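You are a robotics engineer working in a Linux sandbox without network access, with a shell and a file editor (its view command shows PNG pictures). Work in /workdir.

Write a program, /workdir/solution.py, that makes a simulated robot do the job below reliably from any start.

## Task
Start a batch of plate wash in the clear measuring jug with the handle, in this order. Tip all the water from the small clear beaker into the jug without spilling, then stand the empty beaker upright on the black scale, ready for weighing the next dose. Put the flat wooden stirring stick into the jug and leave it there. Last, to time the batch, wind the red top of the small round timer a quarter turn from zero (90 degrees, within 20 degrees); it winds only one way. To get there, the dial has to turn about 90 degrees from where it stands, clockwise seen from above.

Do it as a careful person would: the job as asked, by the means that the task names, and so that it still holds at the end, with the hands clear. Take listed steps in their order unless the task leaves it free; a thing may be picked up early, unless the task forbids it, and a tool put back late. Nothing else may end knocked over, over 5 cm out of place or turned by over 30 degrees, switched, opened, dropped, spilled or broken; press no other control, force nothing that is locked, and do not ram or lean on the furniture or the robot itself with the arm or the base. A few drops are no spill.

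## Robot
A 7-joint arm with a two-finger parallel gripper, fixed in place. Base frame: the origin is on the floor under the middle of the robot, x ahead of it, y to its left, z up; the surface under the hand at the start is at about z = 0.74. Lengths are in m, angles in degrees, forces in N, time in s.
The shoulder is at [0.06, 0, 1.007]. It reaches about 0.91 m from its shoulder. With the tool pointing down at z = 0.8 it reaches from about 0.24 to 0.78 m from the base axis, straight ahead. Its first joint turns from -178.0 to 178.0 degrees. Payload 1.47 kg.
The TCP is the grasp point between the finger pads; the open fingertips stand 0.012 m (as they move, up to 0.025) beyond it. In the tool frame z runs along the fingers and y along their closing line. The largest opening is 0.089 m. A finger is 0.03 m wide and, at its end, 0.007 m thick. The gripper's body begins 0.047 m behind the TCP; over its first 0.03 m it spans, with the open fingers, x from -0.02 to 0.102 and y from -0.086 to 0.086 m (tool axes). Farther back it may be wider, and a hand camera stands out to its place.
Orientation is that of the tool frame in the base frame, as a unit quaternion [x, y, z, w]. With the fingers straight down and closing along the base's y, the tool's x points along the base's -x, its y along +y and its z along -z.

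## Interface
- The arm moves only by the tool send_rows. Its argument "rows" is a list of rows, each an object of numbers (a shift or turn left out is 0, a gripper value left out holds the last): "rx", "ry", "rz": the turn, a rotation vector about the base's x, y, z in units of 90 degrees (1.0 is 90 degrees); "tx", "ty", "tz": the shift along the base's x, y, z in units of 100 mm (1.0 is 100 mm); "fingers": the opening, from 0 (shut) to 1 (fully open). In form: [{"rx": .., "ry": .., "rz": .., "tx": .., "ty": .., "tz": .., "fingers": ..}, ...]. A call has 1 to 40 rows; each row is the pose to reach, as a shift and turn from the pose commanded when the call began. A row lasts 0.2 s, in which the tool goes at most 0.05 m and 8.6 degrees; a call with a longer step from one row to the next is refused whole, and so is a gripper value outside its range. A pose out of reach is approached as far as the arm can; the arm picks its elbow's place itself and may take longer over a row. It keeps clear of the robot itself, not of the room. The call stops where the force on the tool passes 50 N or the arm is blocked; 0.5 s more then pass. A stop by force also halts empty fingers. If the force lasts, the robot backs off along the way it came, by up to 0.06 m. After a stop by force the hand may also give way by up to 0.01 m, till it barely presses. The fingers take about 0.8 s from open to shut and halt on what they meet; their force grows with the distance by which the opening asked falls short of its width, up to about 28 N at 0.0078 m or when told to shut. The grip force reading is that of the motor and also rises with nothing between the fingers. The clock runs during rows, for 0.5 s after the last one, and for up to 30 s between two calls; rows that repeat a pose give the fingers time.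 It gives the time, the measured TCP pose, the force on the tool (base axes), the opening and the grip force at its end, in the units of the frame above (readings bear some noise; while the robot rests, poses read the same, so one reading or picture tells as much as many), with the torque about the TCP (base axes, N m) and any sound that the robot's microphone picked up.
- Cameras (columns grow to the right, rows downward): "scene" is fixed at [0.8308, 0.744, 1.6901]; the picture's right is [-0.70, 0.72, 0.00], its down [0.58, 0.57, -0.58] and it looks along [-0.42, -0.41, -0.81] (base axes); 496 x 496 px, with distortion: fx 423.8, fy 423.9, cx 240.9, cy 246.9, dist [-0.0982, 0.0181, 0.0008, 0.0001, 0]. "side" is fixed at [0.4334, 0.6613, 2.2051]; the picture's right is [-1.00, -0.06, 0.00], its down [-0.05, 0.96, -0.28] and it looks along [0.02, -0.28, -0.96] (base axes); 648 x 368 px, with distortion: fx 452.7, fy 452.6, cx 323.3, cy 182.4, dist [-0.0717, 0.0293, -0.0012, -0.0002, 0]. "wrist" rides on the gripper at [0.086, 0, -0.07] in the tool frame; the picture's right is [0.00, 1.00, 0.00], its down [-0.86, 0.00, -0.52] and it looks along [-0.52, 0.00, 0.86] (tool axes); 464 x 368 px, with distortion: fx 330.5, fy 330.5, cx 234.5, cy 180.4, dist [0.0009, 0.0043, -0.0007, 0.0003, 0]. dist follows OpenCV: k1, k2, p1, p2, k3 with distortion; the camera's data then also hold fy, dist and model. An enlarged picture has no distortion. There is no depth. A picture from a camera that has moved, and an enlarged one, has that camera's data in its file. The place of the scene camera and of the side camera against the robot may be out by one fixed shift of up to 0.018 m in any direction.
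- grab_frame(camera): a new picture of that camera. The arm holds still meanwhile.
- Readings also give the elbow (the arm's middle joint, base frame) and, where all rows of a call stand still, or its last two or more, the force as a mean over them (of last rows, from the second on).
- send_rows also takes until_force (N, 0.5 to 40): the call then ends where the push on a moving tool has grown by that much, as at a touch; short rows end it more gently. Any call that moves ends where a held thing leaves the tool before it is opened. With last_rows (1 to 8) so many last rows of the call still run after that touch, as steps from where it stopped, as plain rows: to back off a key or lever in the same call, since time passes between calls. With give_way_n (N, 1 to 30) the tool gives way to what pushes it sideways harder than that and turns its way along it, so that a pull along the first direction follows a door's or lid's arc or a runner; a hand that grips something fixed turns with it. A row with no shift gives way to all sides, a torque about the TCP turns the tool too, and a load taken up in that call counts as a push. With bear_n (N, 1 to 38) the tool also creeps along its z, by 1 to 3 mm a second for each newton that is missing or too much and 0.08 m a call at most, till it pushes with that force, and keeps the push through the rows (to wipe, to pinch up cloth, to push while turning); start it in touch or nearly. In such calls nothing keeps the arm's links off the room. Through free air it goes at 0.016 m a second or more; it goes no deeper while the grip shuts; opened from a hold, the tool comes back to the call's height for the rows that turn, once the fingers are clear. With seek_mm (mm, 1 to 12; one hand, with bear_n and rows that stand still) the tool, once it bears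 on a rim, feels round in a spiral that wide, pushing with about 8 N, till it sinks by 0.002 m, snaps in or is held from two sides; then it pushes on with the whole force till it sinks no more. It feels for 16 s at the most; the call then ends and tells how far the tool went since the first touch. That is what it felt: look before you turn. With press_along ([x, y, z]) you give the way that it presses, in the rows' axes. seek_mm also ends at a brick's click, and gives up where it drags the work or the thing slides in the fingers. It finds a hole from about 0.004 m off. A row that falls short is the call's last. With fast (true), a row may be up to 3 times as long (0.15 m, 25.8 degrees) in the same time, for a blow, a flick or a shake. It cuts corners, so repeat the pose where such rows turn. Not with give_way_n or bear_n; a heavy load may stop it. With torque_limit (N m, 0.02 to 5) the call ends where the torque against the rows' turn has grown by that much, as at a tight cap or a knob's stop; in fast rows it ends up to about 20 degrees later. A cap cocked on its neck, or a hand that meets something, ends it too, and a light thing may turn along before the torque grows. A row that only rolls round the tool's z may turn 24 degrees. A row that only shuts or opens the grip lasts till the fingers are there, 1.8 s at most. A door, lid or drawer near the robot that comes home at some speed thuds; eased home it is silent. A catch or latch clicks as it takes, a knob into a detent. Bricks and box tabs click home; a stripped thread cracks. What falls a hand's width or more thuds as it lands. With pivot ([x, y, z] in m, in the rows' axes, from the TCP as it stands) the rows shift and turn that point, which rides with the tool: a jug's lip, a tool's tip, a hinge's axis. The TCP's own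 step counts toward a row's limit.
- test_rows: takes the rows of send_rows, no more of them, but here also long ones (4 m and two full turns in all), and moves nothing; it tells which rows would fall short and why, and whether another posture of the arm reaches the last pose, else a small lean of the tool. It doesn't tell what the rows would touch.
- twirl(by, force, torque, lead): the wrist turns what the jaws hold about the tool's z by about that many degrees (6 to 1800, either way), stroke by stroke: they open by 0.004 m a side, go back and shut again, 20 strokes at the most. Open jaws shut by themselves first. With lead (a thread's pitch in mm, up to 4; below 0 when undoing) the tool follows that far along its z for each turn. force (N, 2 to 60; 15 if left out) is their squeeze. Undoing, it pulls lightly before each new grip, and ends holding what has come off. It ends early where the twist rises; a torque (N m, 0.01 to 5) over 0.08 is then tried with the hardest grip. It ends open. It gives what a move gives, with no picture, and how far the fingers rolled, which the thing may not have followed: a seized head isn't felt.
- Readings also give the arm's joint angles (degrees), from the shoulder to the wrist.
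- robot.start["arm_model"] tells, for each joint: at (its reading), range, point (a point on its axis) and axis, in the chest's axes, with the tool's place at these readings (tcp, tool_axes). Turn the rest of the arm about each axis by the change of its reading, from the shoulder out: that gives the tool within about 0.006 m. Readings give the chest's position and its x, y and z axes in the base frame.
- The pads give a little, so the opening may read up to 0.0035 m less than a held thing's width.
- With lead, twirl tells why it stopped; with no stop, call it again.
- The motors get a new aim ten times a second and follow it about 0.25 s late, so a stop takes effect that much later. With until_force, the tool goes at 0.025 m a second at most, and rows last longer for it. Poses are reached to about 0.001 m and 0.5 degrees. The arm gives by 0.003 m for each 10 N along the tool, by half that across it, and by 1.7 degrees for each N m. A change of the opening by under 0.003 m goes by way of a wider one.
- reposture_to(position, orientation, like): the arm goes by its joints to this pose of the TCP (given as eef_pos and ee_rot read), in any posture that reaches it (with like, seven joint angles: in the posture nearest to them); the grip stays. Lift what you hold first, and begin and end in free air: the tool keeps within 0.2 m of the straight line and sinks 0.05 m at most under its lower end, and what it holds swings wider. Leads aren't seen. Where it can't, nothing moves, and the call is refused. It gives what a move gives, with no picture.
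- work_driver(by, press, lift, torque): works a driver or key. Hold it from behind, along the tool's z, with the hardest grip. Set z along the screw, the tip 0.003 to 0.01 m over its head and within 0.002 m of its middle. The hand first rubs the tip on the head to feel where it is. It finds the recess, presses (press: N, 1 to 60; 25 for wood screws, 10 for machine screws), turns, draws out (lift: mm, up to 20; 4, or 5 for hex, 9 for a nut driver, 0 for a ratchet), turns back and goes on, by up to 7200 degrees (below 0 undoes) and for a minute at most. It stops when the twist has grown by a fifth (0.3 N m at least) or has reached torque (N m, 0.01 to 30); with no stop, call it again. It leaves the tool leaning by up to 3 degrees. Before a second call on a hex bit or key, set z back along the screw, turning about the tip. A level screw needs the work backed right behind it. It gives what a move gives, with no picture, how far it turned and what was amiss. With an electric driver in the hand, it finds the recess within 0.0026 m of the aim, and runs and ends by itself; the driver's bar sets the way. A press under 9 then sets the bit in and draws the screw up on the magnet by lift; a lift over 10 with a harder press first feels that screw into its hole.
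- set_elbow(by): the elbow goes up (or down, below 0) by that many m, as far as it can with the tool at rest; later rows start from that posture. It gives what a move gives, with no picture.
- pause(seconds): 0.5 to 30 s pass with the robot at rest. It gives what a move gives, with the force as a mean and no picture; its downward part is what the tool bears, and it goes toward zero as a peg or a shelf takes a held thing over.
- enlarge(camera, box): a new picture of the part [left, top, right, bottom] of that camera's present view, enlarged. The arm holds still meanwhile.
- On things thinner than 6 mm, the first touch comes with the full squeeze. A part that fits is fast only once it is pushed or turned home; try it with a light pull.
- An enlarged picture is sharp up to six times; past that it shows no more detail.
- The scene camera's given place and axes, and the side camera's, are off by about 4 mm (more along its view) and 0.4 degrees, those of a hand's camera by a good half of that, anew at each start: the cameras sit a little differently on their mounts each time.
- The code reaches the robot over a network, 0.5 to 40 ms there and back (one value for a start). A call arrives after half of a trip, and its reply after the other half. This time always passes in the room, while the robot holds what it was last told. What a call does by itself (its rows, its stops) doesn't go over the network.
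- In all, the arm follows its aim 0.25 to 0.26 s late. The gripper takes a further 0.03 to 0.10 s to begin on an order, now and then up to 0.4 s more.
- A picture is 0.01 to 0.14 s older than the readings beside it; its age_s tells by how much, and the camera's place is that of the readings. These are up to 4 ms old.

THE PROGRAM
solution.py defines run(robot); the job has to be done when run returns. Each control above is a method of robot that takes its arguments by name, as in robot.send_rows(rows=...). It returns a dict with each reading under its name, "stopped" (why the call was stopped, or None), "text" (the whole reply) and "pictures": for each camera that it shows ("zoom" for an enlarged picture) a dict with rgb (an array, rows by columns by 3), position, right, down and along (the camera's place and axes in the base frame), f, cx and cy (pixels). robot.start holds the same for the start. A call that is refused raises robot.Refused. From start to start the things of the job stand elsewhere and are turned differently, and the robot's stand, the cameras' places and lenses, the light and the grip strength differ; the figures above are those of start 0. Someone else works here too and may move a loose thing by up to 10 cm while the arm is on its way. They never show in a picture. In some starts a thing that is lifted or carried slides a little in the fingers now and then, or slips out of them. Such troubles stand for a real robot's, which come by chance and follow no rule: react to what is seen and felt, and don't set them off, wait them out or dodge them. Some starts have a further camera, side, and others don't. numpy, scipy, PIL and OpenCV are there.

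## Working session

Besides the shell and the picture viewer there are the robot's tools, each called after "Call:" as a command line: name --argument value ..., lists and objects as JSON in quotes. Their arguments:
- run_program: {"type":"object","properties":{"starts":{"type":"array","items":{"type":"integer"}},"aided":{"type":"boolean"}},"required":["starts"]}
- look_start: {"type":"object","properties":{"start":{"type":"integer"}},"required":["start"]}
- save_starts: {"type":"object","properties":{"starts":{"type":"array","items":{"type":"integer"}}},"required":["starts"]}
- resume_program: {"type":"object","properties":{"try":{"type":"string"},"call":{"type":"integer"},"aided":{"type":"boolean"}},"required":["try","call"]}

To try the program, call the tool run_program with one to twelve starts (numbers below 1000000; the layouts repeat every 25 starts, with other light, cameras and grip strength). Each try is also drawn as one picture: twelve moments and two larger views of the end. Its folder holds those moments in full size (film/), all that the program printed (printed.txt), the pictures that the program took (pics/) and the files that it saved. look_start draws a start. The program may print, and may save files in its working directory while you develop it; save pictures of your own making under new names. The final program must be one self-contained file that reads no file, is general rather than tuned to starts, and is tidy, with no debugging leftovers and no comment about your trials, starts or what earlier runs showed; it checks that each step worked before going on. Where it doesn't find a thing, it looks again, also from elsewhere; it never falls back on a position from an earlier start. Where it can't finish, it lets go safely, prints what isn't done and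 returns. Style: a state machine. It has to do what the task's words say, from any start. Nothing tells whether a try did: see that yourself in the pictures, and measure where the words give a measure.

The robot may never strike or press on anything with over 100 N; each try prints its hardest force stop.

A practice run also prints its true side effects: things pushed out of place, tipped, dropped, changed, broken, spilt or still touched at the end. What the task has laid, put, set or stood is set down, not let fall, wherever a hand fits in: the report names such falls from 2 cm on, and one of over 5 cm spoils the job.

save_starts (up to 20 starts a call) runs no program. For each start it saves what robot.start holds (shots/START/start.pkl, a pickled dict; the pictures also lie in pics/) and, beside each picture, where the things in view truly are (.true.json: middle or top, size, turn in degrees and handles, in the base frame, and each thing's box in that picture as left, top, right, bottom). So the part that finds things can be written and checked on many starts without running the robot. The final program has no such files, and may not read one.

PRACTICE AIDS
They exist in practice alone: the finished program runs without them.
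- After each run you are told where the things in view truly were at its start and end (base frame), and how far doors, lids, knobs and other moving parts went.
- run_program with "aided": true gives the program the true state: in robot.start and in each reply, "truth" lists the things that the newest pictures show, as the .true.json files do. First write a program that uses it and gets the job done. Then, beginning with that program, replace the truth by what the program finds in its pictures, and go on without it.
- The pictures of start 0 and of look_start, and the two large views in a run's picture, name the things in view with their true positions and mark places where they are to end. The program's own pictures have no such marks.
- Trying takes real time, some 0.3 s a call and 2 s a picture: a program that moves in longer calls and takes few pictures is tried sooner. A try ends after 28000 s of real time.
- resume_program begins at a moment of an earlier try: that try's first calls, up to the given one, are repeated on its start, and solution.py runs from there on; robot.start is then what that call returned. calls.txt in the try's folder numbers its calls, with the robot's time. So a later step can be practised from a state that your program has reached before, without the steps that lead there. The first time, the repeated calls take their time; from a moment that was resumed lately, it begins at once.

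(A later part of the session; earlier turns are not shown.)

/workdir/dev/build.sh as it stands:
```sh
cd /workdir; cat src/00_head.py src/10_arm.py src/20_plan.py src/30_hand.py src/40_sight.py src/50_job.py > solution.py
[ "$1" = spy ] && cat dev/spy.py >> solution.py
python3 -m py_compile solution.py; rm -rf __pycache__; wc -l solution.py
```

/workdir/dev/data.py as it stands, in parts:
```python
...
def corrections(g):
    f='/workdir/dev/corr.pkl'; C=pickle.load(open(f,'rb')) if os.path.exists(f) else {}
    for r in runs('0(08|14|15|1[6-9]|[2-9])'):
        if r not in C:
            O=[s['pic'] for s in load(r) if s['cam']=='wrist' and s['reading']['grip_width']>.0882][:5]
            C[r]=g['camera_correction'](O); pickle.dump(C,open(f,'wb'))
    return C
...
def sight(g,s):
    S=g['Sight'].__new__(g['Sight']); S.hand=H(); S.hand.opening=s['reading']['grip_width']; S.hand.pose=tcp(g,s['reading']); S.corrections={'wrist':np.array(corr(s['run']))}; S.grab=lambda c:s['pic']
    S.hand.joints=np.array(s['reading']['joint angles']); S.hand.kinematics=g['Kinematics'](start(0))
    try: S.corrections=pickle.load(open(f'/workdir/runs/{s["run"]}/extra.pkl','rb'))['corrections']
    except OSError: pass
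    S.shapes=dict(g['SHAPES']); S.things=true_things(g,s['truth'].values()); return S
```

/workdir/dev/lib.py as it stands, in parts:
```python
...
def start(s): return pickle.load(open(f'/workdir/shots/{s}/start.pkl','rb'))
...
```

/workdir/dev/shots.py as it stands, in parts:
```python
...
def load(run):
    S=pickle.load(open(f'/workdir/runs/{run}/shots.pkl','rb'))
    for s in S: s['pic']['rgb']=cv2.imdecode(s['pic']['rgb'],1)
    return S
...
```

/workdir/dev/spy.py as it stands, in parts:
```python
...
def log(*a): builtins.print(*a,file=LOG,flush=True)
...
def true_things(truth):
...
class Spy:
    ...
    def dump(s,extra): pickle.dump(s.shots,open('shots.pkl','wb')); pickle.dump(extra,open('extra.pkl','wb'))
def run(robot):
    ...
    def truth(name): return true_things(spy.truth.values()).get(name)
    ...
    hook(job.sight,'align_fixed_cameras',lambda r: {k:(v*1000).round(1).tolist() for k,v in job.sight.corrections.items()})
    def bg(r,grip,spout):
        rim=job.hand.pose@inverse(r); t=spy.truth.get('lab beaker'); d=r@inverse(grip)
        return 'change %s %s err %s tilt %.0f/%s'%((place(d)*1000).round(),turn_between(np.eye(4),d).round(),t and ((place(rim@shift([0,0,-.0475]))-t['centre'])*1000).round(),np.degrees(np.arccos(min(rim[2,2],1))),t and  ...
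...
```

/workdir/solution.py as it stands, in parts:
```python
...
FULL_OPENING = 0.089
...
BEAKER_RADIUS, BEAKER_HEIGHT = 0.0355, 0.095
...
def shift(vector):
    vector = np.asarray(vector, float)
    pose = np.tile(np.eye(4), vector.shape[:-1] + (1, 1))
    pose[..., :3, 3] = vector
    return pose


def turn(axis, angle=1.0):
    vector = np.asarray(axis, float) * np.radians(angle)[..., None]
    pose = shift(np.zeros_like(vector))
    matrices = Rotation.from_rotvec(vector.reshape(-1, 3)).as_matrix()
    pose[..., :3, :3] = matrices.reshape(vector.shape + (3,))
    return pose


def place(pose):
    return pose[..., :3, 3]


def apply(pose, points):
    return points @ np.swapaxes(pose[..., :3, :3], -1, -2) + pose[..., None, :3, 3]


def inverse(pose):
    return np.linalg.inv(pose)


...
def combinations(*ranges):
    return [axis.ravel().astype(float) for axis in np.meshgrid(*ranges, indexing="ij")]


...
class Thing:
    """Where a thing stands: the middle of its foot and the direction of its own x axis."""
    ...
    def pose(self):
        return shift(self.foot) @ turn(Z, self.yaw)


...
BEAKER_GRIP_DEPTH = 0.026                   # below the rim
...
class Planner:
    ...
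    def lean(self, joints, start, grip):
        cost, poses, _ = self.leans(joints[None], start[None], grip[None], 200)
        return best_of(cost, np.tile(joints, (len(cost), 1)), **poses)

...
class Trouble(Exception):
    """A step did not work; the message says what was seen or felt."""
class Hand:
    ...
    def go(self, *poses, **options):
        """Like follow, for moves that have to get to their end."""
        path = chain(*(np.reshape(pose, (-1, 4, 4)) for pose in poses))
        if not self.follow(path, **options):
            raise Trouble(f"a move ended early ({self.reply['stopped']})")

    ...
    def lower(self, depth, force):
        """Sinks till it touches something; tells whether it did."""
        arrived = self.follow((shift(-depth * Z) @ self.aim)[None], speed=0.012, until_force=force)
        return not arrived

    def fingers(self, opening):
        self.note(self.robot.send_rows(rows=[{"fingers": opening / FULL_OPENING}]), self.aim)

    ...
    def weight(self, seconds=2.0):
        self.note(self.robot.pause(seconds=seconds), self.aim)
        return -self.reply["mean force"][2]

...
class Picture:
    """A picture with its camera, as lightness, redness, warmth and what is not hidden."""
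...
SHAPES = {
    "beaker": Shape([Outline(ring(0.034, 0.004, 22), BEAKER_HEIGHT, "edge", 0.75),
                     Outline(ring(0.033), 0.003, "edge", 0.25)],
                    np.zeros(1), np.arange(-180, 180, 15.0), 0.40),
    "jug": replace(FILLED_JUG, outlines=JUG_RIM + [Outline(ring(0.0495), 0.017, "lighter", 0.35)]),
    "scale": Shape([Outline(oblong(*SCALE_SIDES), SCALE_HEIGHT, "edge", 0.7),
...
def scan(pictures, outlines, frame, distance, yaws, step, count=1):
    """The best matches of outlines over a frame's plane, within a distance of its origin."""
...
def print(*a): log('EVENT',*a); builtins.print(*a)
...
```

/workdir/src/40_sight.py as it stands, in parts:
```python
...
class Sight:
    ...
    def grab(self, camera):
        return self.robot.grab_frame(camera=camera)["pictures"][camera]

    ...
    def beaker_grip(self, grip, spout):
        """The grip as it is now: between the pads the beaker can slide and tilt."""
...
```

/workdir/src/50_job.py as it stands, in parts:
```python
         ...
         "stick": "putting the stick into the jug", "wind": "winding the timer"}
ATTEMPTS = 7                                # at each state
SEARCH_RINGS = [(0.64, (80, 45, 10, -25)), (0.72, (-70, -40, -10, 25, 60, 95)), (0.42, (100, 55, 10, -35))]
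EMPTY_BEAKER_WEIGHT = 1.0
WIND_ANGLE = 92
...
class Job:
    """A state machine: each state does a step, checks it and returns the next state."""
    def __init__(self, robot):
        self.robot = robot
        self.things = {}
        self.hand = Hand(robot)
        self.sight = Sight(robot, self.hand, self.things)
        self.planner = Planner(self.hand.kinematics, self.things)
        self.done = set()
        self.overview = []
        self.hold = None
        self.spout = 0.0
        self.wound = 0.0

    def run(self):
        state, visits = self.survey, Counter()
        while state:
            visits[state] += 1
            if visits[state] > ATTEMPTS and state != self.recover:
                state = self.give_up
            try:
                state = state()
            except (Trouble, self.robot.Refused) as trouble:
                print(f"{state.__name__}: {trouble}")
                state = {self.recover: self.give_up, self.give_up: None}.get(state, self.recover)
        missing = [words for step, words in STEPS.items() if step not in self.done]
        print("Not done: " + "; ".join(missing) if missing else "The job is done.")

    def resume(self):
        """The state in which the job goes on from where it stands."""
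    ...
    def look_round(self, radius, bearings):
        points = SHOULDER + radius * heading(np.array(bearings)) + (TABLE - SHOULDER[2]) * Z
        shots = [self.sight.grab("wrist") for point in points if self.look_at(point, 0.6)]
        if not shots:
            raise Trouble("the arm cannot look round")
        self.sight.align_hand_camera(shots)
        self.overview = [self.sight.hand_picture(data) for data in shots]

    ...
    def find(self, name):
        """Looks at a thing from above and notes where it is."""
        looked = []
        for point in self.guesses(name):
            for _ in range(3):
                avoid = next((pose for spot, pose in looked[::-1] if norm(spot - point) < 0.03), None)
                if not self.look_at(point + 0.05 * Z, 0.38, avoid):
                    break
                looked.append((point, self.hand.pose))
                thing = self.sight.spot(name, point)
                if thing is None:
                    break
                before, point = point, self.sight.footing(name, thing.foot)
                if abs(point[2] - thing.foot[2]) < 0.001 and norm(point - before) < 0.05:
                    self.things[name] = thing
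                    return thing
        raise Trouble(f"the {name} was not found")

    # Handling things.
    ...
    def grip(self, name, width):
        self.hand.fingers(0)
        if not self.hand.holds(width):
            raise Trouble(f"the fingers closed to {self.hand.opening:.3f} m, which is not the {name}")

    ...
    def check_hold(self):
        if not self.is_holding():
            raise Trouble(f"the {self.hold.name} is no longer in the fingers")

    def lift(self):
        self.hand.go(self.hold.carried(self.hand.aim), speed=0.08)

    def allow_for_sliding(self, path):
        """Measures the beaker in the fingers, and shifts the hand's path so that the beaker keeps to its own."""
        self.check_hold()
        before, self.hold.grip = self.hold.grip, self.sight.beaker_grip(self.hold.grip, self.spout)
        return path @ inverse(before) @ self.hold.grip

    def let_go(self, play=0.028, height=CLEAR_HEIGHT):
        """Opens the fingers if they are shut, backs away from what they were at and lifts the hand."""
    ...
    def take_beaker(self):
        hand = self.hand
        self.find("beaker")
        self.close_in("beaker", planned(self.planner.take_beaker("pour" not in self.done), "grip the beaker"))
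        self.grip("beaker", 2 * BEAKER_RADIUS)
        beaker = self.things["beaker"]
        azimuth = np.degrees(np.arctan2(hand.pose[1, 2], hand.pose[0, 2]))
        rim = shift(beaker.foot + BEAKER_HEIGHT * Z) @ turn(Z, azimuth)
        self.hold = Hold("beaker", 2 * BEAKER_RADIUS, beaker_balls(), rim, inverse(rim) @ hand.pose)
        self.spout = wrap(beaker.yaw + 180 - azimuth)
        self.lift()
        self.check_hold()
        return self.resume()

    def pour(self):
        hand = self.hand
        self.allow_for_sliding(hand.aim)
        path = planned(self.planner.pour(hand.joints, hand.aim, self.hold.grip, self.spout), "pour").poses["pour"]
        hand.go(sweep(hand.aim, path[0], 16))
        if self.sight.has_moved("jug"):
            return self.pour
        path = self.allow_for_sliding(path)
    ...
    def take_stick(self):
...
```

```bash
cd /workdir && sh dev/build.sh && cat > dev/t_held.py <<'EOF'
import sys,glob,pickle,time
sys.path.insert(0,'/workdir')
from solution import *
def est(d,rises,tilts,dist=.012):
    picture=Picture(d['pic'],d['corr']); grip=d['grip']; spout=d['spout']
    pads=d['pose']@inverse(grip)@shift(-BEAKER_GRIP_DEPTH*Z)
    tilt,rise=combinations(tilts,rises)
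    frames=pads@turn(Y,tilt)@shift((rise[:,None]+BEAKER_GRIP_DEPTH-BEAKER_HEIGHT)*Z)
    ms=[scan([picture],SHAPES['beaker'].outlines,f,dist,[spout+180.],.001)[0] for f in frames]
    return tilt,rise,ms
out=[]
for f in sorted(glob.glob('runs/031*/held.pkl')):
    for d in pickle.load(open(f,'rb')):
        t0=time.process_time()
        tilt,rise,ms=est(d,np.arange(-.046,.005,.002),np.arange(-12,13,3))
        nominal=place(d['pose']@inverse(d['grip'])@shift([0,0,-.0475]))
        true=np.array(d['truth']['centre'])-nominal
        sc=np.array([m.score for m in ms]); line_=''
        for pen in (2,.5):
            i=np.argmax(sc-np.abs(tilt)/200-np.abs(rise)*pen); m=ms[i]
            err=(place(m.pose@shift([0,0,.0475]))-d['truth']['centre'])*1000
            line_+=' | rise %3.0f tilt %3.0f q %.2f seen %.2f err %s'%(rise[i]*1000,tilt[i],m.quality,m.seen,err.round().astype(int).tolist())
        print(f.split('/')[1][9:],'true %3.0f tilt %d'%(true[2]*1000,d['truth']['tilt']),line_,'%.1fs'%(time.process_time()-t0))
EOF
OPENBLAS_NUM_THREADS=1 python3 dev/t_held.py
```

```text
1443 solution.py
1004 true -11 tilt 0  | rise  -6 tilt   0 q 0.54 seen 0.79 err [-1, 0, 5] | rise  -6 tilt   0 q 0.54 seen 0.79 err [-1, 0, 5] 3.8s
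1004 true -22 tilt 0  | rise -16 tilt   0 q 0.53 seen 0.82 err [-1, 0, 6] | rise -22 tilt   3 q 0.55 seen 0.85 err [-3, -1, 0] 3.9s
1004 true -32 tilt 0  | rise -42 tilt   3 q 0.61 seen 0.90 err [-3, -3, -10] | rise -42 tilt   3 q 0.61 seen 0.90 err [-3, -3, -10] 4.3s
1004 true   0 tilt 0  | rise   0 tilt   3 q 0.54 seen 0.76 err [-3, 0, 0] | rise   4 tilt   0 q 0.53 seen 0.74 err [-2, 0, 4] 5.6s
1004 true   0 tilt 0  | rise   4 tilt   0 q 0.51 seen 0.72 err [-2, 1, 4] | rise   4 tilt   0 q 0.51 seen 0.72 err [-2, 1, 4] 4.8s
17 true -12 tilt 0  | rise -14 tilt   0 q 0.62 seen 0.83 err [1, -2, -2] | rise -14 tilt   0 q 0.62 seen 0.83 err [1, -2, -2] 4.5s
17 true -21 tilt 0  | rise -24 tilt   0 q 0.63 seen 0.83 err [2, 0, -3] | rise -26 tilt   0 q 0.63 seen 0.85 err [3, -1, -5] 4.9s
17 true -34 tilt 2  | rise -38 tilt  -3 q 0.63 seen 0.80 err [3, -2, -4] | rise -38 tilt  -3 q 0.63 seen 0.80 err [3, -2, -4] 4.9s
17 true   0 tilt 0  | rise  -2 tilt   0 q 0.62 seen 0.84 err [2, -2, -2] | rise  -2 tilt   0 q 0.62 seen 0.84 err [2, -2, -2] 5.8s
17 true   0 tilt 0  | rise   0 tilt   0 q 0.62 seen 0.80 err [0, -1, 0] | rise   0 tilt   0 q 0.62 seen 0.80 err [0, -1, 0] 5.6s
2 true -12 tilt 0  | rise -10 tilt  -3 q 0.63 seen 0.75 err [1, 0, 2] | rise -10 tilt  -3 q 0.63 seen 0.75 err [1, 0, 2] 5.9s
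2 true -22 tilt 0  | rise -20 tilt  -3 q 0.64 seen 0.77 err [1, 0, 2] | rise -20 tilt  -3 q 0.64 seen 0.77 err [1, 0, 2] 4.9s
2 true -32 tilt 0  | rise -30 tilt  -3 q 0.63 seen 0.78 err [1, 0, 2] | rise -30 tilt  -3 q 0.63 seen 0.78 err [1, 0, 2] 5.6s
2 true  -0 tilt 0  | rise   0 tilt   0 q 0.59 seen 0.82 err [0, 1, 0] | rise   0 tilt   0 q 0.59 seen 0.82 err [0, 1, 0] 4.5s
2 true   0 tilt 0  | rise   0 tilt   0 q 0.58 seen 0.82 err [0, 1, 0] | rise   0 tilt   0 q 0.58 seen 0.82 err [0, 1, 0] 4.8s
2 true -40 tilt 0  | rise -42 tilt   0 q 0.62 seen 0.86 err [0, 1, -2] | rise -42 tilt   0 q 0.62 seen 0.86 err [0, 1, -2] 4.4s
22 true -12 tilt 0  | rise -16 tilt   0 q 0.62 seen 0.91 err [-1, 2, -4] | rise -16 tilt   0 q 0.62 seen 0.91 err [-1, 2, -4] 5.4s
22 true -32 tilt 0  | rise -36 tilt   0 q 0.63 seen 0.96 err [-1, 2, -4] | rise -36 tilt   0 q 0.63 seen 0.96 err [-1, 2, -4] 5.0s
22 true   0 tilt 0  | rise   2 tilt   0 q 0.63 seen 0.82 err [-2, 1, 2] | rise   2 tilt   0 q 0.63 seen 0.82 err [-2, 1, 2] 4.3s
22 true   0 tilt 0  | rise   2 tilt   0 q 0.59 seen 0.80 err [-2, 1, 2] | rise   2 tilt   0 q 0.59 seen 0.80 err [-2, 1, 2] 4.2s
27 true -12 tilt 0  | rise  -8 tilt  -3 q 0.60 seen 0.77 err [2, -1, 4] | rise  -8 tilt  -3 q 0.60 seen 0.77 err [2, -1, 4] 4.1s
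27 true -22 tilt 0  | rise -24 tilt   0 q 0.56 seen 0.82 err [2, 1, -2] | rise -24 tilt   0 q 0.56 seen 0.82 err [2, 1, -2] 4.6s
27 true -32 tilt 0  | rise -32 tilt   0 q 0.58 seen 0.79 err [2, 0, 0] | rise -32 tilt   0 q 0.58 seen 0.79 err [2, 0, 0] 5.4s
27 true   0 tilt 0  | rise   0 tilt   0 q 0.58 seen 0.81 err [1, 1, 0] | rise   2 tilt  -3 q 0.62 seen 0.77 err [1, 0, 2] 4.5s
27 true  -0 tilt 0  | rise   0 tilt   0 q 0.58 seen 0.81 err [0, 1, 0] | rise   0 tilt   0 q 0.58 seen 0.81 err [0, 1, 0] 5.2s
5 true -12 tilt 0  | rise -16 tilt   0 q 0.57 seen 0.82 err [-1, -1, -4] | rise -16 tilt   0 q 0.57 seen 0.82 err [-1, -1, -4] 4.0s
5 true -22 tilt 0  | rise -24 tilt   0 q 0.58 seen 0.81 err [-2, 1, -2] | rise -24 tilt   0 q 0.58 seen 0.81 err [-2, 1, -2] 3.8s
5 true   1 tilt 0  | rise   4 tilt   0 q 0.53 seen 0.75 err [0, 2, 3] | rise   4 tilt   0 q 0.53 seen 0.75 err [0, 2, 3] 3.9s
5 true  -0 tilt 0  | rise   2 tilt   0 q 0.52 seen 0.77 err [1, 1, 2] | rise   4 tilt   0 q 0.53 seen 0.76 err [1, 2, 4] 4.1s
5 true  -0 tilt 1  | rise   2 tilt   0 q 0.53 seen 0.76 err [0, 1, 2] | rise   2 tilt   0 q 0.53 seen 0.76 err [0, 1, 2] 4.6s
7 true -12 tilt 0  | rise -12 tilt   0 q 0.56 seen 0.78 err [-1, 0, 0] | rise -12 tilt   0 q 0.56 seen 0.78 err [-1, 0, 0] 4.6s
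7 true -22 tilt 0  | rise -22 tilt   0 q 0.57 seen 0.82 err [-1, -1, 0] | rise -22 tilt   0 q 0.57 seen 0.82 err [-1, -1, 0] 4.1s
7 true -32 tilt 0  | rise -36 tilt   0 q 0.55 seen 0.82 err [-2, 0, -4] | rise -42 tilt   0 q 0.55 seen 0.84 err [0, 1, -10] 4.0s
7 true  -0 tilt 0  | rise   0 tilt   0 q 0.57 seen 0.77 err [-1, 1, 0] | rise   0 tilt   0 q 0.57 seen 0.77 err [-1, 1, 0] 4.0s
7 true   0 tilt 0  | rise   0 tilt   0 q 0.56 seen 0.77 err [-1, 1, 0] | rise   0 tilt   0 q 0.56 seen 0.77 err [-1, 1, 0] 4.3s
7 true -59 tilt 2  | rise  -6 tilt  -9 q 0.47 seen 0.72 err [-1, 15, 52] | rise -46 tilt   0 q 0.39 seen 1.00 err [9, 6, 13] 4.2s
8 true -12 tilt 0  | rise -14 tilt  -3 q 0.67 seen 0.76 err [-2, -5, -2] | rise -14 tilt  -3 q 0.67 seen 0.76 err [-2, -5, -2] 4.3s
8 true -22 tilt 0  | rise -24 tilt  -3 q 0.65 seen 0.76 err [-1, -6, -2] | rise -24 tilt  -3 q 0.65 seen 0.76 err [-1, -6, -2] 4.4s
8 true -32 tilt 0  | rise -36 tilt  -3 q 0.67 seen 0.72 err [-1, -6, -4] | rise -36 tilt  -3 q 0.67 seen 0.72 err [-1, -6, -4] 4.6s
8 true   0 tilt 0  | rise   0 tilt  -3 q 0.68 seen 0.77 err [-2, -4, 0] | rise  -2 tilt  -3 q 0.67 seen 0.80 err [-1, -6, -2] 5.1s
8 true  -1 tilt 0  | rise   0 tilt  -3 q 0.68 seen 0.76 err [-2, -3, 1] | rise  -2 tilt  -3 q 0.67 seen 0.79 err [-1, -6, -1] 4.8s
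```

```bash
cd /workdir && tail -3 solution.py && grep -n "def beaker_grip(self" -A14 src/40_sight.py && grep -n "allow_for_sliding" src/50_job.py && grep -h "beaker_grip" runs/01[789]*/log.txt runs/026*/log.txt | awk '{print $2}' | sort | uniq -c; grep -h "beaker_grip" runs/01[78]*/log.txt | grep -c "change \[ *-\?0\. *-\?0\. *-\?0\.\] \[ *-\?0\. *-\?0\. *-\?0\.\]"; grep -h "beaker_grip" runs/018_start8/log.txt runs/018_start17/log.txt runs/017_start2/log.txt | cut -c1-150
```

```text
def run(robot):
    Job(robot).run()
313:    def beaker_grip(self, grip, spout):
314-        """The grip as it is now: between the pads the beaker can slide and tilt."""
315-        picture = Picture(self.grab("wrist"), self.corrections["wrist"])
316-        pads = self.hand.pose @ inverse(grip) @ shift(-BEAKER_GRIP_DEPTH * Z)
317-        tilt, rise = combinations(np.arange(-12, 13, 3), np.arange(-0.018, 0.005, 0.002))
318-        frames = pads @ turn(Y, tilt) @ shift((rise[:, None] + BEAKER_GRIP_DEPTH - BEAKER_HEIGHT) * Z)
319-        matches = [scan([picture], SHAPES["beaker"].outlines, frame, 0.012, [spout + 180.0], 0.001)[0]
320-                   for frame in frames]
321-        match = matches[np.argmax([match.score for match in matches] - np.abs(tilt) / 200 - np.abs(rise) * 2)]
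322-        if match.quality < 0.38:
323-            return grip
324-        return inverse(match.pose @ turn(Z, -spout - 180.0) @ shift(BEAKER_HEIGHT * Z)) @ self.hand.pose
325-
326-    def leaning_stick(self):
327-        """The stick, if the hand camera sees a light or brown bar from the jug's floor to over its rim."""
159:    def allow_for_sliding(self, path):
201:        self.allow_for_sliding(hand.aim)
206:        path = self.allow_for_sliding(path)
211:            path = self.allow_for_sliding(path)
228:        self.allow_for_sliding(hand.aim)
233:        low, down = self.allow_for_sliding(np.array([poses["low"], poses["down"]]))
237:        down = self.allow_for_sliding(down)
     82 pour/beaker_grip
    111 stand/beaker_grip
14
     > pour/beaker_grip change [-1. -0. -0.] [-0.  3. -0.] err [-1. -4.  0.] tilt 3/0 2.7s
     > pour/beaker_grip change [-0. -0. -0.] [0. 0. 0.] err [ 4. -1.  0.] tilt 0/3 2.6s
     > pour/beaker_grip change [-0. -2.  0.] [-0.  0. -0.] err [ 5. -0. -1.] tilt 40/41 2.2s
     > stand/beaker_grip change [-0.  1.  2.] [ 0. -3. -0.] err [ 3. -1. -1.] tilt 3/2 2.9s
     > stand/beaker_grip change [ 0.  0. -0.] [ 0. -0.  0.] err [ 2. -2. -1.] tilt 0/2 2.8s
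     > stand/beaker_grip change [1. 1. 0.] [ 0. -0. -0.] err [ 2. -2. -0.] tilt 0/2 2.9s
     > pour/beaker_grip change [-3.  2.  2.] [ 0. -0. -0.] err [ 1. -2. -2.] tilt 0/0 2.3s
     > pour/beaker_grip change [ 0. -0.  0.] [ 0.  0. -0.] err [ 1.  1. -2.] tilt 0/0 2.8s
     > pour/beaker_grip change [ 2. -2. -2.] [-0. -0. -0.] err [-1.  2.  1.] tilt 40/40 2.6s
     > stand/beaker_grip change [-1.  1.  2.] [ 0. -0. -0.] err [ 0.  2. -2.] tilt 0/0 2.7s
     > stand/beaker_grip change [-2.  0. -2.] [-0. -3. -0.] err [1. 1. 0.] tilt 3/0 1.9s
     > stand/beaker_grip change [-0. -0.  0.] [ 0. -0. -0.] err [ 0.  1. -1.] tilt 0/3 2.3s
     > pour/beaker_grip change [ 0.  1. -0.] [0. 3. 0.] err [-0. -1.  0.] tilt 3/0 2.4s
     > pour/beaker_grip change [ 3. -2. -4.] [-0.  0. -0.] err [-1.  2.  4.] tilt 0/3 2.6s
     > pour/beaker_grip change [-7. -0.  6.] [ 0. -6.  0.] err [-1.  3. -0.] tilt 45/42 2.2s
     > stand/beaker_grip change [-1.  1. -0.] [-0. -0. -0.] err [ 0.  1. -2.] tilt 0/3 2.3s
     > stand/beaker_grip change [ 0. -0. -2.] [ 0.  0. -0.] err [ 0.  0. -1.] tilt 0/3 2.0s
     > stand/beaker_grip change [-0.  0. -0.] [0. 0. 0.] err [0. 1. 1.] tilt 0/3 2.4s
```

```bash
cd /workdir && python3 - <<'EOF'
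p='src/40_sight.py'
s=open(p).read()
s=s.replace('''    def beaker_grip(self, grip, spout):
        """The grip as it is now: between the pads the beaker can slide and tilt."""''','''    def beaker_grip(self, grip, spout, slide):
        """The grip as it is now: between the pads the beaker can tilt, and slide down by that much."""''')
s=s.replace("np.arange(-0.018, 0.005, 0.002))","np.arange(-slide, 0.005, 0.002))")
open(p,'w').write(s)
p='src/50_job.py'
s=open(p).read()
s=s.replace("def allow_for_sliding(self, path):","def allow_for_sliding(self, path, slide=0.018):")
s=s.replace("self.sight.beaker_grip(self.hold.grip, self.spout)","self.sight.beaker_grip(self.hold.grip, self.spout, slide)")
s=s.replace('''        self.lift()
        self.check_hold()
        return self.resume()

    def pour(self):
        hand = self.hand
        self.allow_for_sliding(hand.aim)
''','''        self.lift()
        self.allow_for_sliding(hand.aim, slide=0.06)
        if -self.hold.grip[2, 3] < BEAKER_GRIP_DEPTH / 2:
            print("take_beaker: the beaker has slid far down in the fingers")
            return self.put_back
        return self.resume()

    def pour(self):
        hand = self.hand
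        self.check_hold()
''')
open(p,'w').write(s)
p='dev/spy.py'
s=open(p).read()
s=s.replace("def bg(r,grip,spout):","def bg(r,grip,spout,slide):")
open(p,'w').write(s)
EOF
cat > dev/cycle_stick.py <<'EOF'

def run(robot):
    spy=Spy(robot); job=Job(spy); hand=job.hand; data=[]
    def refresh():
        for c in ('scene','side'): spy.grab_frame(camera=c)
        job.things.update(true_things(spy.truth.values()))
    def err(tag):
        pic=job.sight.grab('wrist'); t=spy.truth['stirring stick']
        e=apply(inverse(hand.pose@inverse(job.hold.grip)),np.array([t['centre']]))[0]*1000
        data.append(dict(tag=tag,pic=pic,pose=hand.pose,grip=job.hold.grip,truth=t,opening=hand.opening,corr=job.sight.corrections['wrist']))
        return '%s %s'%(tag,e.round().astype(int).tolist())
    hand.fingers(FULL_OPENING); refresh(); job.look_round(*SEARCH_RINGS[0])
    try:
      for k in range(7):
        refresh(); ev=[]
        try:
            job.take_stick(); ev.append(err('lift'))
            p=job.planner.lean(hand.joints,hand.aim,job.hold.grip).poses
            hand.go(p['carry'],speed=.12); ev.append(err('above'))
            hand.go(p['carry'][::-1],speed=.12); ev.append(err('back'))
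            down=job.hold.source@job.hold.grip
            hand.go(shift(.05*Z)@down,speed=.1); hand.lower(.07,2); job.let_go()
        except Trouble as e:
            ev.append(str(e)[:60]); hand.weight(); job.let_go()
        log('CYC',' | '.join(ev))
    finally: pickle.dump(data,open('held.pkl','wb'))
EOF
sh dev/build.sh spy && cat dev/cycle_stick.py >> solution.py
```

```text
1527 solution.py
```

Call:
run_program --starts '[2,8,1003,1004,17,21,22,1]' --aided true

```text
start 2: the program ran to its end; ended at 379 s after 186 calls; force stops 0; side effects: none; picture: runs/032_start2/film.png
truly, at the start (base frame, m): lab beaker middle [0.525, 0.022, 0.787], turned -14.0 degrees; measuring jug middle [0.803, 0.302, 0.812], turned -43.0 degrees; bench scale pan top [0.721, 0.0, 0.758], turned -90.0 degrees; stirring stick middle [0.419, 0.196, 0.742], turned 76.0 degrees; dial middle [0.439, -0.28, 0.788], turned to 0.0 degrees (shut 0.0, open 355.0)
truly, at the end (base frame, m): lab beaker middle [0.525, 0.022, 0.787], turned -14.0 degrees; measuring jug middle [0.803, 0.302, 0.812], turned -43.0 degrees; bench scale pan top [0.721, 0.0, 0.758], turned -90.0 degrees; stirring stick middle [0.642, 0.32, 0.742], turned 56.0 degrees; dial middle [0.439, -0.28, 0.788], turned to 0.0 degrees (shut 0.0, open 355.0); bench scale middle [0.703, 0.0, 0.749], turned -90.0 degrees; bench scale tare button middle [0.617, -0.055, 0.759], slid to -0.0 (shut 0.0, open 0.002)
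truly, parts that move: dial turns from 0 (shut) to 355 (open) degrees: 0 at the start, 0 to 0 on the way, 0 at the end; bench scale tare button slides from 0 (shut) to 2 (open) mm: -0 at the start, -0 to -0 on the way, -0 at the end; plate cleaner flip lid turns from 0 (shut) to 140 (open) degrees: 125 at the start, 125 to 125 on the way, 125 at the end
MOVED 85 stirring stick [0.419, 0.192, 0.937] [0.608, 0.263, 0.742] 77.0 56.0 180
MOVED 181 stirring stick [0.61, 0.271, 0.742] [0.642, 0.32, 0.742] 56.0 56.0 180

start 8: the program ran to its end; ended at 364 s after 189 calls; force stops 0; side effects: none; picture: runs/032_start8/film.png
truly, at the start (base frame, m): lab beaker middle [0.585, 0.045, 0.787], turned -120.0 degrees; measuring jug middle [0.914, 0.202, 0.812], turned 152.0 degrees; bench scale pan top [0.768, -0.109, 0.758], turned -90.0 degrees; stirring stick middle [0.41, 0.31, 0.742], turned -46.0 degrees; dial middle [0.649, -0.33, 0.788], turned to 0.0 degrees (shut 0.0, open 355.0)
truly, at the end (base frame, m): lab beaker middle [0.585, 0.045, 0.787], turned -120.0 degrees; measuring jug middle [0.914, 0.202, 0.812], turned 152.0 degrees; bench scale pan top [0.768, -0.109, 0.758], turned -90.0 degrees; stirring stick middle [0.543, 0.287, 0.742], turned -33.0 degrees; dial middle [0.649, -0.33, 0.788], turned to 0.0 degrees (shut 0.0, open 355.0)
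truly, parts that move: dial turns from 0 (shut) to 355 (open) degrees: 0 at the start, 0 to 0 on the way, 0 at the end
MOVED 59 stirring stick [0.904, 0.235, 1.034] [0.488, 0.321, 0.742] -65.0 -56.0 180
MOVED 109 stirring stick [0.49, 0.318, 0.936] [0.551, 0.313, 0.742] -55.0 -40.0 0
MOVED 163 stirring stick [0.571, 0.311, 0.943] [0.544, 0.289, 0.742] -43.0 -34.0 180

start 1003: the program ran to its end; ended at 383 s after 200 calls; force stops 0; side effects: none; picture: runs/032_start1003/film.png
truly, at the start (base frame, m): lab beaker middle [0.824, 0.142, 0.787], turned 121.0 degrees; measuring jug middle [0.69, 0.325, 0.812], turned 15.0 degrees; bench scale pan top [0.844, -0.05, 0.758], turned -90.0 degrees; stirring stick middle [0.407, 0.068, 0.742], turned -116.0 degrees; dial middle [0.654, 0.083, 0.788], turned to 0.0 degrees (shut 0.0, open 355.0)
truly, at the end (base frame, m): lab beaker middle [0.824, 0.142, 0.787], turned 121.0 degrees; measuring jug middle [0.69, 0.325, 0.812], turned 15.0 degrees; bench scale pan top [0.844, -0.05, 0.758], turned -90.0 degrees; stirring stick middle [0.416, 0.071, 0.742], turned -116.0 degrees; dial middle [0.654, 0.083, 0.788], turned to 0.0 degrees (shut 0.0, open 355.0); timer middle [0.654, 0.083, 0.757], turned -138.0 degrees
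truly, parts that move: dial turns from 0 (shut) to 355 (open) degrees: 0 at the start, 0 to 0 on the way, 0 at the end; bench scale tare button slides from 0 (shut) to 2 (open) mm: -0 at the start, -0 to -0 on the way, -0 at the end
MOVED 195 stirring stick [0.416, 0.07, 0.929] [0.416, 0.071, 0.742] -116.0 -116.0 0

start 1004: the program ran to its end; ended at 372 s after 194 calls; force stops 0; side effects: none; picture: runs/032_start1004/film.png
truly, at the start (base frame, m): lab beaker middle [0.522, 0.105, 0.787], turned -166.0 degrees; measuring jug middle [0.575, 0.281, 0.812], turned 143.0 degrees; bench scale pan top [0.678, -0.05, 0.758], turned -90.0 degrees; stirring stick middle [0.415, -0.005, 0.742], turned -73.0 degrees; dial middle [0.446, -0.28, 0.788], turned to 0.0 degrees (shut 0.0, open 355.0)
truly, at the end (base frame, m): lab beaker middle [0.522, 0.105, 0.787], turned -166.0 degrees; measuring jug middle [0.575, 0.281, 0.812], turned 143.0 degrees; bench scale pan top [0.678, -0.05, 0.758], turned -90.0 degrees; stirring stick middle [0.399, 0.006, 0.742], turned -77.0 degrees; dial middle [0.446, -0.28, 0.788], turned to 0.0 degrees (shut 0.0, open 355.0); bench scale tare button middle [0.574, -0.105, 0.759], slid to -0.0 (shut 0.0, open 0.002); timer middle [0.446, -0.28, 0.757], turned -55.0 degrees; bench scale middle [0.66, -0.05, 0.749], turned -90.0 degrees
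truly, parts that move: dial turns from 0 (shut) to 355 (open) degrees: 0 at the start, 0 to 0 on the way, 0 at the end; plate cleaner flip lid turns from 0 (shut) to 140 (open) degrees: 125 at the start, 125 to 125 on the way, 125 at the end; bench scale tare button slides from 0 (shut) to 2 (open) mm: -0 at the start, -0 to -0 on the way, -0 at the end
MOVED 54 stirring stick [0.412, -0.001, 0.745] [0.407, -0.005, 0.742] -73.0 -77.0 0

start 17: the program ran to its end; ended at 342 s after 185 calls; force stops 0; side effects: none; picture: runs/032_start17/film.png
truly, at the start (base frame, m): lab beaker middle [0.58, 0.3, 0.787], turned 59.0 degrees; measuring jug middle [0.496, 0.696, 0.812], turned 172.0 degrees; bench scale pan top [0.746, 0.463, 0.758], turned -45.0 degrees; stirring stick middle [0.236, 0.393, 0.742], turned 116.0 degrees; dial middle [0.827, 0.287, 0.788], turned to 0.0 degrees (shut 0.0, open 355.0)
truly, at the end (base frame, m): lab beaker middle [0.58, 0.3, 0.787], turned 59.0 degrees; measuring jug middle [0.496, 0.696, 0.812], turned 172.0 degrees; bench scale pan top [0.746, 0.463, 0.758], turned -45.0 degrees; stirring stick middle [0.228, 0.394, 0.742], turned 119.0 degrees; dial middle [0.827, 0.287, 0.788], turned to 0.0 degrees (shut 0.0, open 355.0)
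truly, parts that move: dial turns from 0 (shut) to 355 (open) degrees: 0 at the start, 0 to 0 on the way, 0 at the end
MOVED 82 stirring stick [0.228, 0.393, 0.745] [0.227, 0.397, 0.742] 120.0 119.0 0
MOVED 126 stirring stick [0.229, 0.393, 0.745] [0.224, 0.397, 0.742] 118.0 119.0 0

start 21: the program ran to its end; ended at 370 s after 194 calls; force stops 0; side effects: none; picture: runs/032_start21/film.png
truly, at the start (base frame, m): lab beaker middle [0.44, 0.059, 0.787], turned 47.0 degrees; measuring jug middle [0.787, 0.435, 0.812], turned -9.0 degrees; bench scale pan top [0.829, 0.0, 0.758], turned -90.0 degrees; stirring stick middle [0.421, 0.233, 0.742], turned -56.0 degrees; dial middle [0.592, -0.295, 0.788], turned to 0.0 degrees (shut 0.0, open 355.0)
truly, at the end (base frame, m): lab beaker middle [0.44, 0.059, 0.787], turned 47.0 degrees; measuring jug middle [0.787, 0.435, 0.812], turned -9.0 degrees; bench scale pan top [0.829, 0.0, 0.758], turned -90.0 degrees; stirring stick middle [0.407, 0.25, 0.742], turned -67.0 degrees; dial middle [0.592, -0.295, 0.788], turned to 0.0 degrees (shut 0.0, open 355.0)
truly, parts that move: dial turns from 0 (shut) to 355 (open) degrees: 0 at the start, 0 to 0 on the way, 0 at the end
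MOVED 162 stirring stick [0.442, 0.233, 0.911] [0.408, 0.252, 0.742] -61.0 -67.0 180

start 22: the program ran to its end; ended at 326 s after 176 calls; force stops 0; side effects: none; picture: runs/032_start22/film.png
truly, at the start (base frame, m): lab beaker middle [0.635, 0.208, 0.787], turned -171.0 degrees; measuring jug middle [0.757, 0.398, 0.812], turned 69.0 degrees; bench scale pan top [0.818, 0.04, 0.758], turned -90.0 degrees; stirring stick middle [0.492, 0.171, 0.742], turned -127.0 degrees; dial middle [0.435, -0.081, 0.788], turned to 0.0 degrees (shut 0.0, open 355.0)
truly, at the end (base frame, m): lab beaker middle [0.635, 0.208, 0.787], turned -171.0 degrees; measuring jug middle [0.757, 0.398, 0.812], turned 69.0 degrees; bench scale pan top [0.818, 0.04, 0.758], turned -90.0 degrees; stirring stick middle [0.484, 0.109, 0.742], turned -121.0 degrees; dial middle [0.435, -0.081, 0.788], turned to 0.0 degrees (shut 0.0, open 355.0); timer middle [0.435, -0.081, 0.757], turned -75.0 degrees; bench scale tare button middle [0.714, -0.015, 0.759], slid to -0.0 (shut 0.0, open 0.002); bench scale middle [0.8, 0.04, 0.749], turned -90.0 degrees
truly, parts that move: dial turns from 0 (shut) to 355 (open) degrees: 0 at the start, 0 to 0 on the way, 0 at the end; bench scale tare button slides from 0 (shut) to 2 (open) mm: -0 at the start, -0 to -0 on the way, -0 at the end
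MOVED 42 stirring stick [0.469, 0.109, 0.745] [0.489, 0.108, 0.742] -127.0 -123.0 180
MOVED 171 stirring stick [0.484, 0.103, 0.745] [0.484, 0.109, 0.742] -122.0 -121.0 180

start 1: the program ran to its end; ended at 374 s after 200 calls; force stops 0; side effects: none; picture: runs/032_start1/film.png
truly, at the start (base frame, m): lab beaker middle [0.505, 0.009, 0.787], turned 110.0 degrees; measuring jug middle [0.723, 0.421, 0.812], turned -8.0 degrees; bench scale pan top [0.768, 0.02, 0.758], turned -90.0 degrees; stirring stick middle [0.493, 0.238, 0.742], turned 27.0 degrees; dial middle [0.744, -0.14, 0.788], turned to 0.0 degrees (shut 0.0, open 355.0)
truly, at the end (base frame, m): lab beaker middle [0.505, 0.009, 0.787], turned 110.0 degrees; measuring jug middle [0.723, 0.421, 0.812], turned -8.0 degrees; bench scale pan top [0.768, 0.02, 0.758], turned -90.0 degrees; stirring stick middle [0.483, 0.232, 0.742], turned 27.0 degrees; dial middle [0.744, -0.14, 0.788], turned to 0.0 degrees (shut 0.0, open 355.0); bench scale tare button middle [0.664, -0.035, 0.759], slid to -0.0 (shut 0.0, open 0.002); bench scale middle [0.75, 0.02, 0.749], turned -90.0 degrees
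truly, parts that move: dial turns from 0 (shut) to 355 (open) degrees: 0 at the start, 0 to 0 on the way, 0 at the end; bench scale tare button slides from 0 (shut) to 2 (open) mm: -0 at the start, -0 to -0 on the way, -0 at the end
```

```bash
cd /workdir; for d in runs/032*; do echo == $d; grep CYC $d/log.txt | cut -c5- ; done
```

```text
== runs/032_start1
lift [-1, 0, 5] | above [-2, 0, 4] | back [-2, 0, 5]
lift [-2, 1, 5] | above [-2, 0, 5] | back [-2, 0, 4]
lift [-3, 0, 5] | above [-3, 0, 5] | back [-3, 0, 5]
lift [-2, 0, 5] | above [-1, 0, 5] | back [-2, 0, 5]
lift [-1, 0, 5] | above [-1, 0, 5] | back [-1, 0, 5]
lift [-1, 1, 5] | above [-1, 0, 5] | back [-1, 1, 4]
lift [-2, 0, 5] | above [-3, 0, 5] | back [-2, 0, 5]
== runs/032_start1003
lift [-2, -1, 6] | above [-2, 0, 6] | back [-2, 0, 5]
lift [-2, 0, 2] | above [-3, 0, 2] | back [-3, 0, 2]
lift [-3, 0, 5] | above [-3, 1, 5] | back [-3, 1, -1]
lift [-3, 0, 4] | above [-2, 0, 5] | back [-3, 0, 4]
lift [-2, -1, 1] | above [-1, 0, 1] | back [-2, 0, 1]
lift [-2, -1, 4] | above [-3, -1, -2] | back [-2, 0, -2]
lift [-3, 1, 5] | above [-3, 1, 1] | back [-2, 1, -7] | a move ended early (stopped in row 7: the held thing left th
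== runs/032_start1004
lift [0, 1, 5] | above [-2, 2, 5] | back [-1, 1, 4]
a move ended early (stopped in row 10: the held thing left t
lift [-1, 0, 6] | above [-1, 1, 5] | back [-1, 0, 6]
lift [-2, 1, 4] | above [-1, 0, 5] | back [-2, 0, 4]
lift [-3, 1, 3] | above [-3, -1, -1] | back [-4, 0, -13]
lift [-1, -1, 2] | above [-1, -1, 1] | back [-1, 0, -3]
lift [-2, 0, 5] | above [-2, 0, 5] | back [-1, 1, 5]
== runs/032_start17
lift [-1, -1, 5] | above [-1, -1, 5] | back [-1, -1, 5]
lift [-1, 1, 5] | above [-1, 0, 1] | back [2, 0, -17]
a move ended early (stopped in row 10: the held thing left t
lift [-3, -2, -190] | a move ended early (stopped in row 1: the held thing left th
a move ended early (stopped in row 10: the held thing left t
lift [-3, -1, 5] | above [-3, 0, 4] | back [-2, -1, 5]
lift [-1, 0, 6] | above [0, -1, 5] | back [-2, 0, 1]
== runs/032_start2
lift [0, 0, 4] | above [-1, 1, 0] | back [0, 0, -6]
lift [0, 0, 4] | above [0, 0, 1] | back [0, 0, -2]
lift [-1, -1, 6] | a move ended early (stopped in row 15: the held thing left t
lift [-3, 1, 5] | above [-2, 1, 5] | back [-3, 1, 0]
lift [-1, 1, 6] | above [-2, 0, -1] | back [-2, 1, -1]
lift [-3, 0, 5] | above [-3, 0, 5] | back [-3, 0, 5]
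the stick has moved
== runs/032_start21
lift [-2, -1, -3] | above [-4, 0, -3] | back [-3, 0, -10]
lift [-2, -1, -3] | above [-3, 0, -6] | back [-3, -1, -6]
lift [-3, 0, 5] | above [-2, -1, 5] | back [-4, 0, 4]
lift [-1, 0, 0] | above [-2, -1, 0] | back [-3, 0, -6]
a move ended early (stopped in row 9: the held thing left th
lift [-3, 0, 1] | above [-6, 0, -12] | back [-8, 0, -20] | a move ended early (stopped in row 6: the held thing left th
lift [-1, 0, 5] | above [-2, 0, 5] | back [-1, 0, -1]
== runs/032_start22
the stick has moved
a move ended early (stopped in row 14: the held thing left t
lift [-2, 0, 5] | above [-3, 0, 0] | back [-3, 0, 0]
lift [-2, 0, -7] | above [-2, 0, -7] | back [0, 0, -15]
lift [-2, 0, 5] | above [-2, 0, 4] | back [-2, 0, 5]
lift [-3, -1, 5] | above [-3, 0, -2] | back [-3, 0, -1]
a move ended early (stopped in row 10: the held thing left t
== runs/032_start8
lift [-2, 1, 5] | above [-5, 1, -5] | back [-4, 1, -13]
lift [-2, 0, 5] | above [-1, 0, 5] | a move ended early (stopped in row 25: the held thing left t
lift [-1, 0, 5] | above [-1, 1, 5] | back [-2, 1, -6]
lift [-3, 0, 5] | a move ended early (stopped in row 10: the held thing left t
lift [-1, 0, 5] | above [-1, -1, 5] | back [-1, 0, 5]
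lift [-1, 0, 6] | above [0, 0, 6] | back [-1, 0, 6] | a move ended early (stopped in row 10: the held thing left t
a move ended early (stopped in row 8: the held thing left th
```

```bash
cd /workdir && python3 - <<'EOF'
p='src/50_job.py'
s=open(p).read()
s=s.replace('''ATTEMPTS = 7                                # at each state
''','''ATTEMPTS = 7                                # at each state
SEARCHES = 2                                # of the whole table, for each thing
''')
s=s.replace('''        self.overview = []
        self.hold = None
''','''        self.overview = []
        self.misses = Counter()
        self.hold = None
''')
s=s.replace('''            if visits[state] > ATTEMPTS and state != self.recover:
''','''            if state != self.recover and (visits[state] > ATTEMPTS or SEARCHES in self.misses.values()):
''')
s=s.replace('''        raise Trouble(f"the {name} was not found")
''','''        self.misses[name] += 1
        raise Trouble(f"the {name} was not found")
''')
open(p,'w').write(s)
EOF
cat > dev/faults2.py <<'EOF'

_Job=Job
class Job(_Job):
    n=Counter()
    def __init__(s,robot):
        robot.start=dict(robot.start,pictures={k:v for k,v in robot.start['pictures'].items() if k!='side'})
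        _Job.__init__(s,robot)
    def close_in(s,name,plan,short=0.):
        s.n[name]+=1
        if name=='beaker' and s.n[name]==1:
            _Job.close_in(s,name,plan,.028); b=s.things[name]; s.things[name]=Thing(b.foot+.028*Z,b.yaw); print('FAULT high grip')
        else: _Job.close_in(s,name,plan,short)
EOF
sh dev/build.sh spy && cat dev/faults2.py >> solution.py
```

```text
1530 solution.py
```

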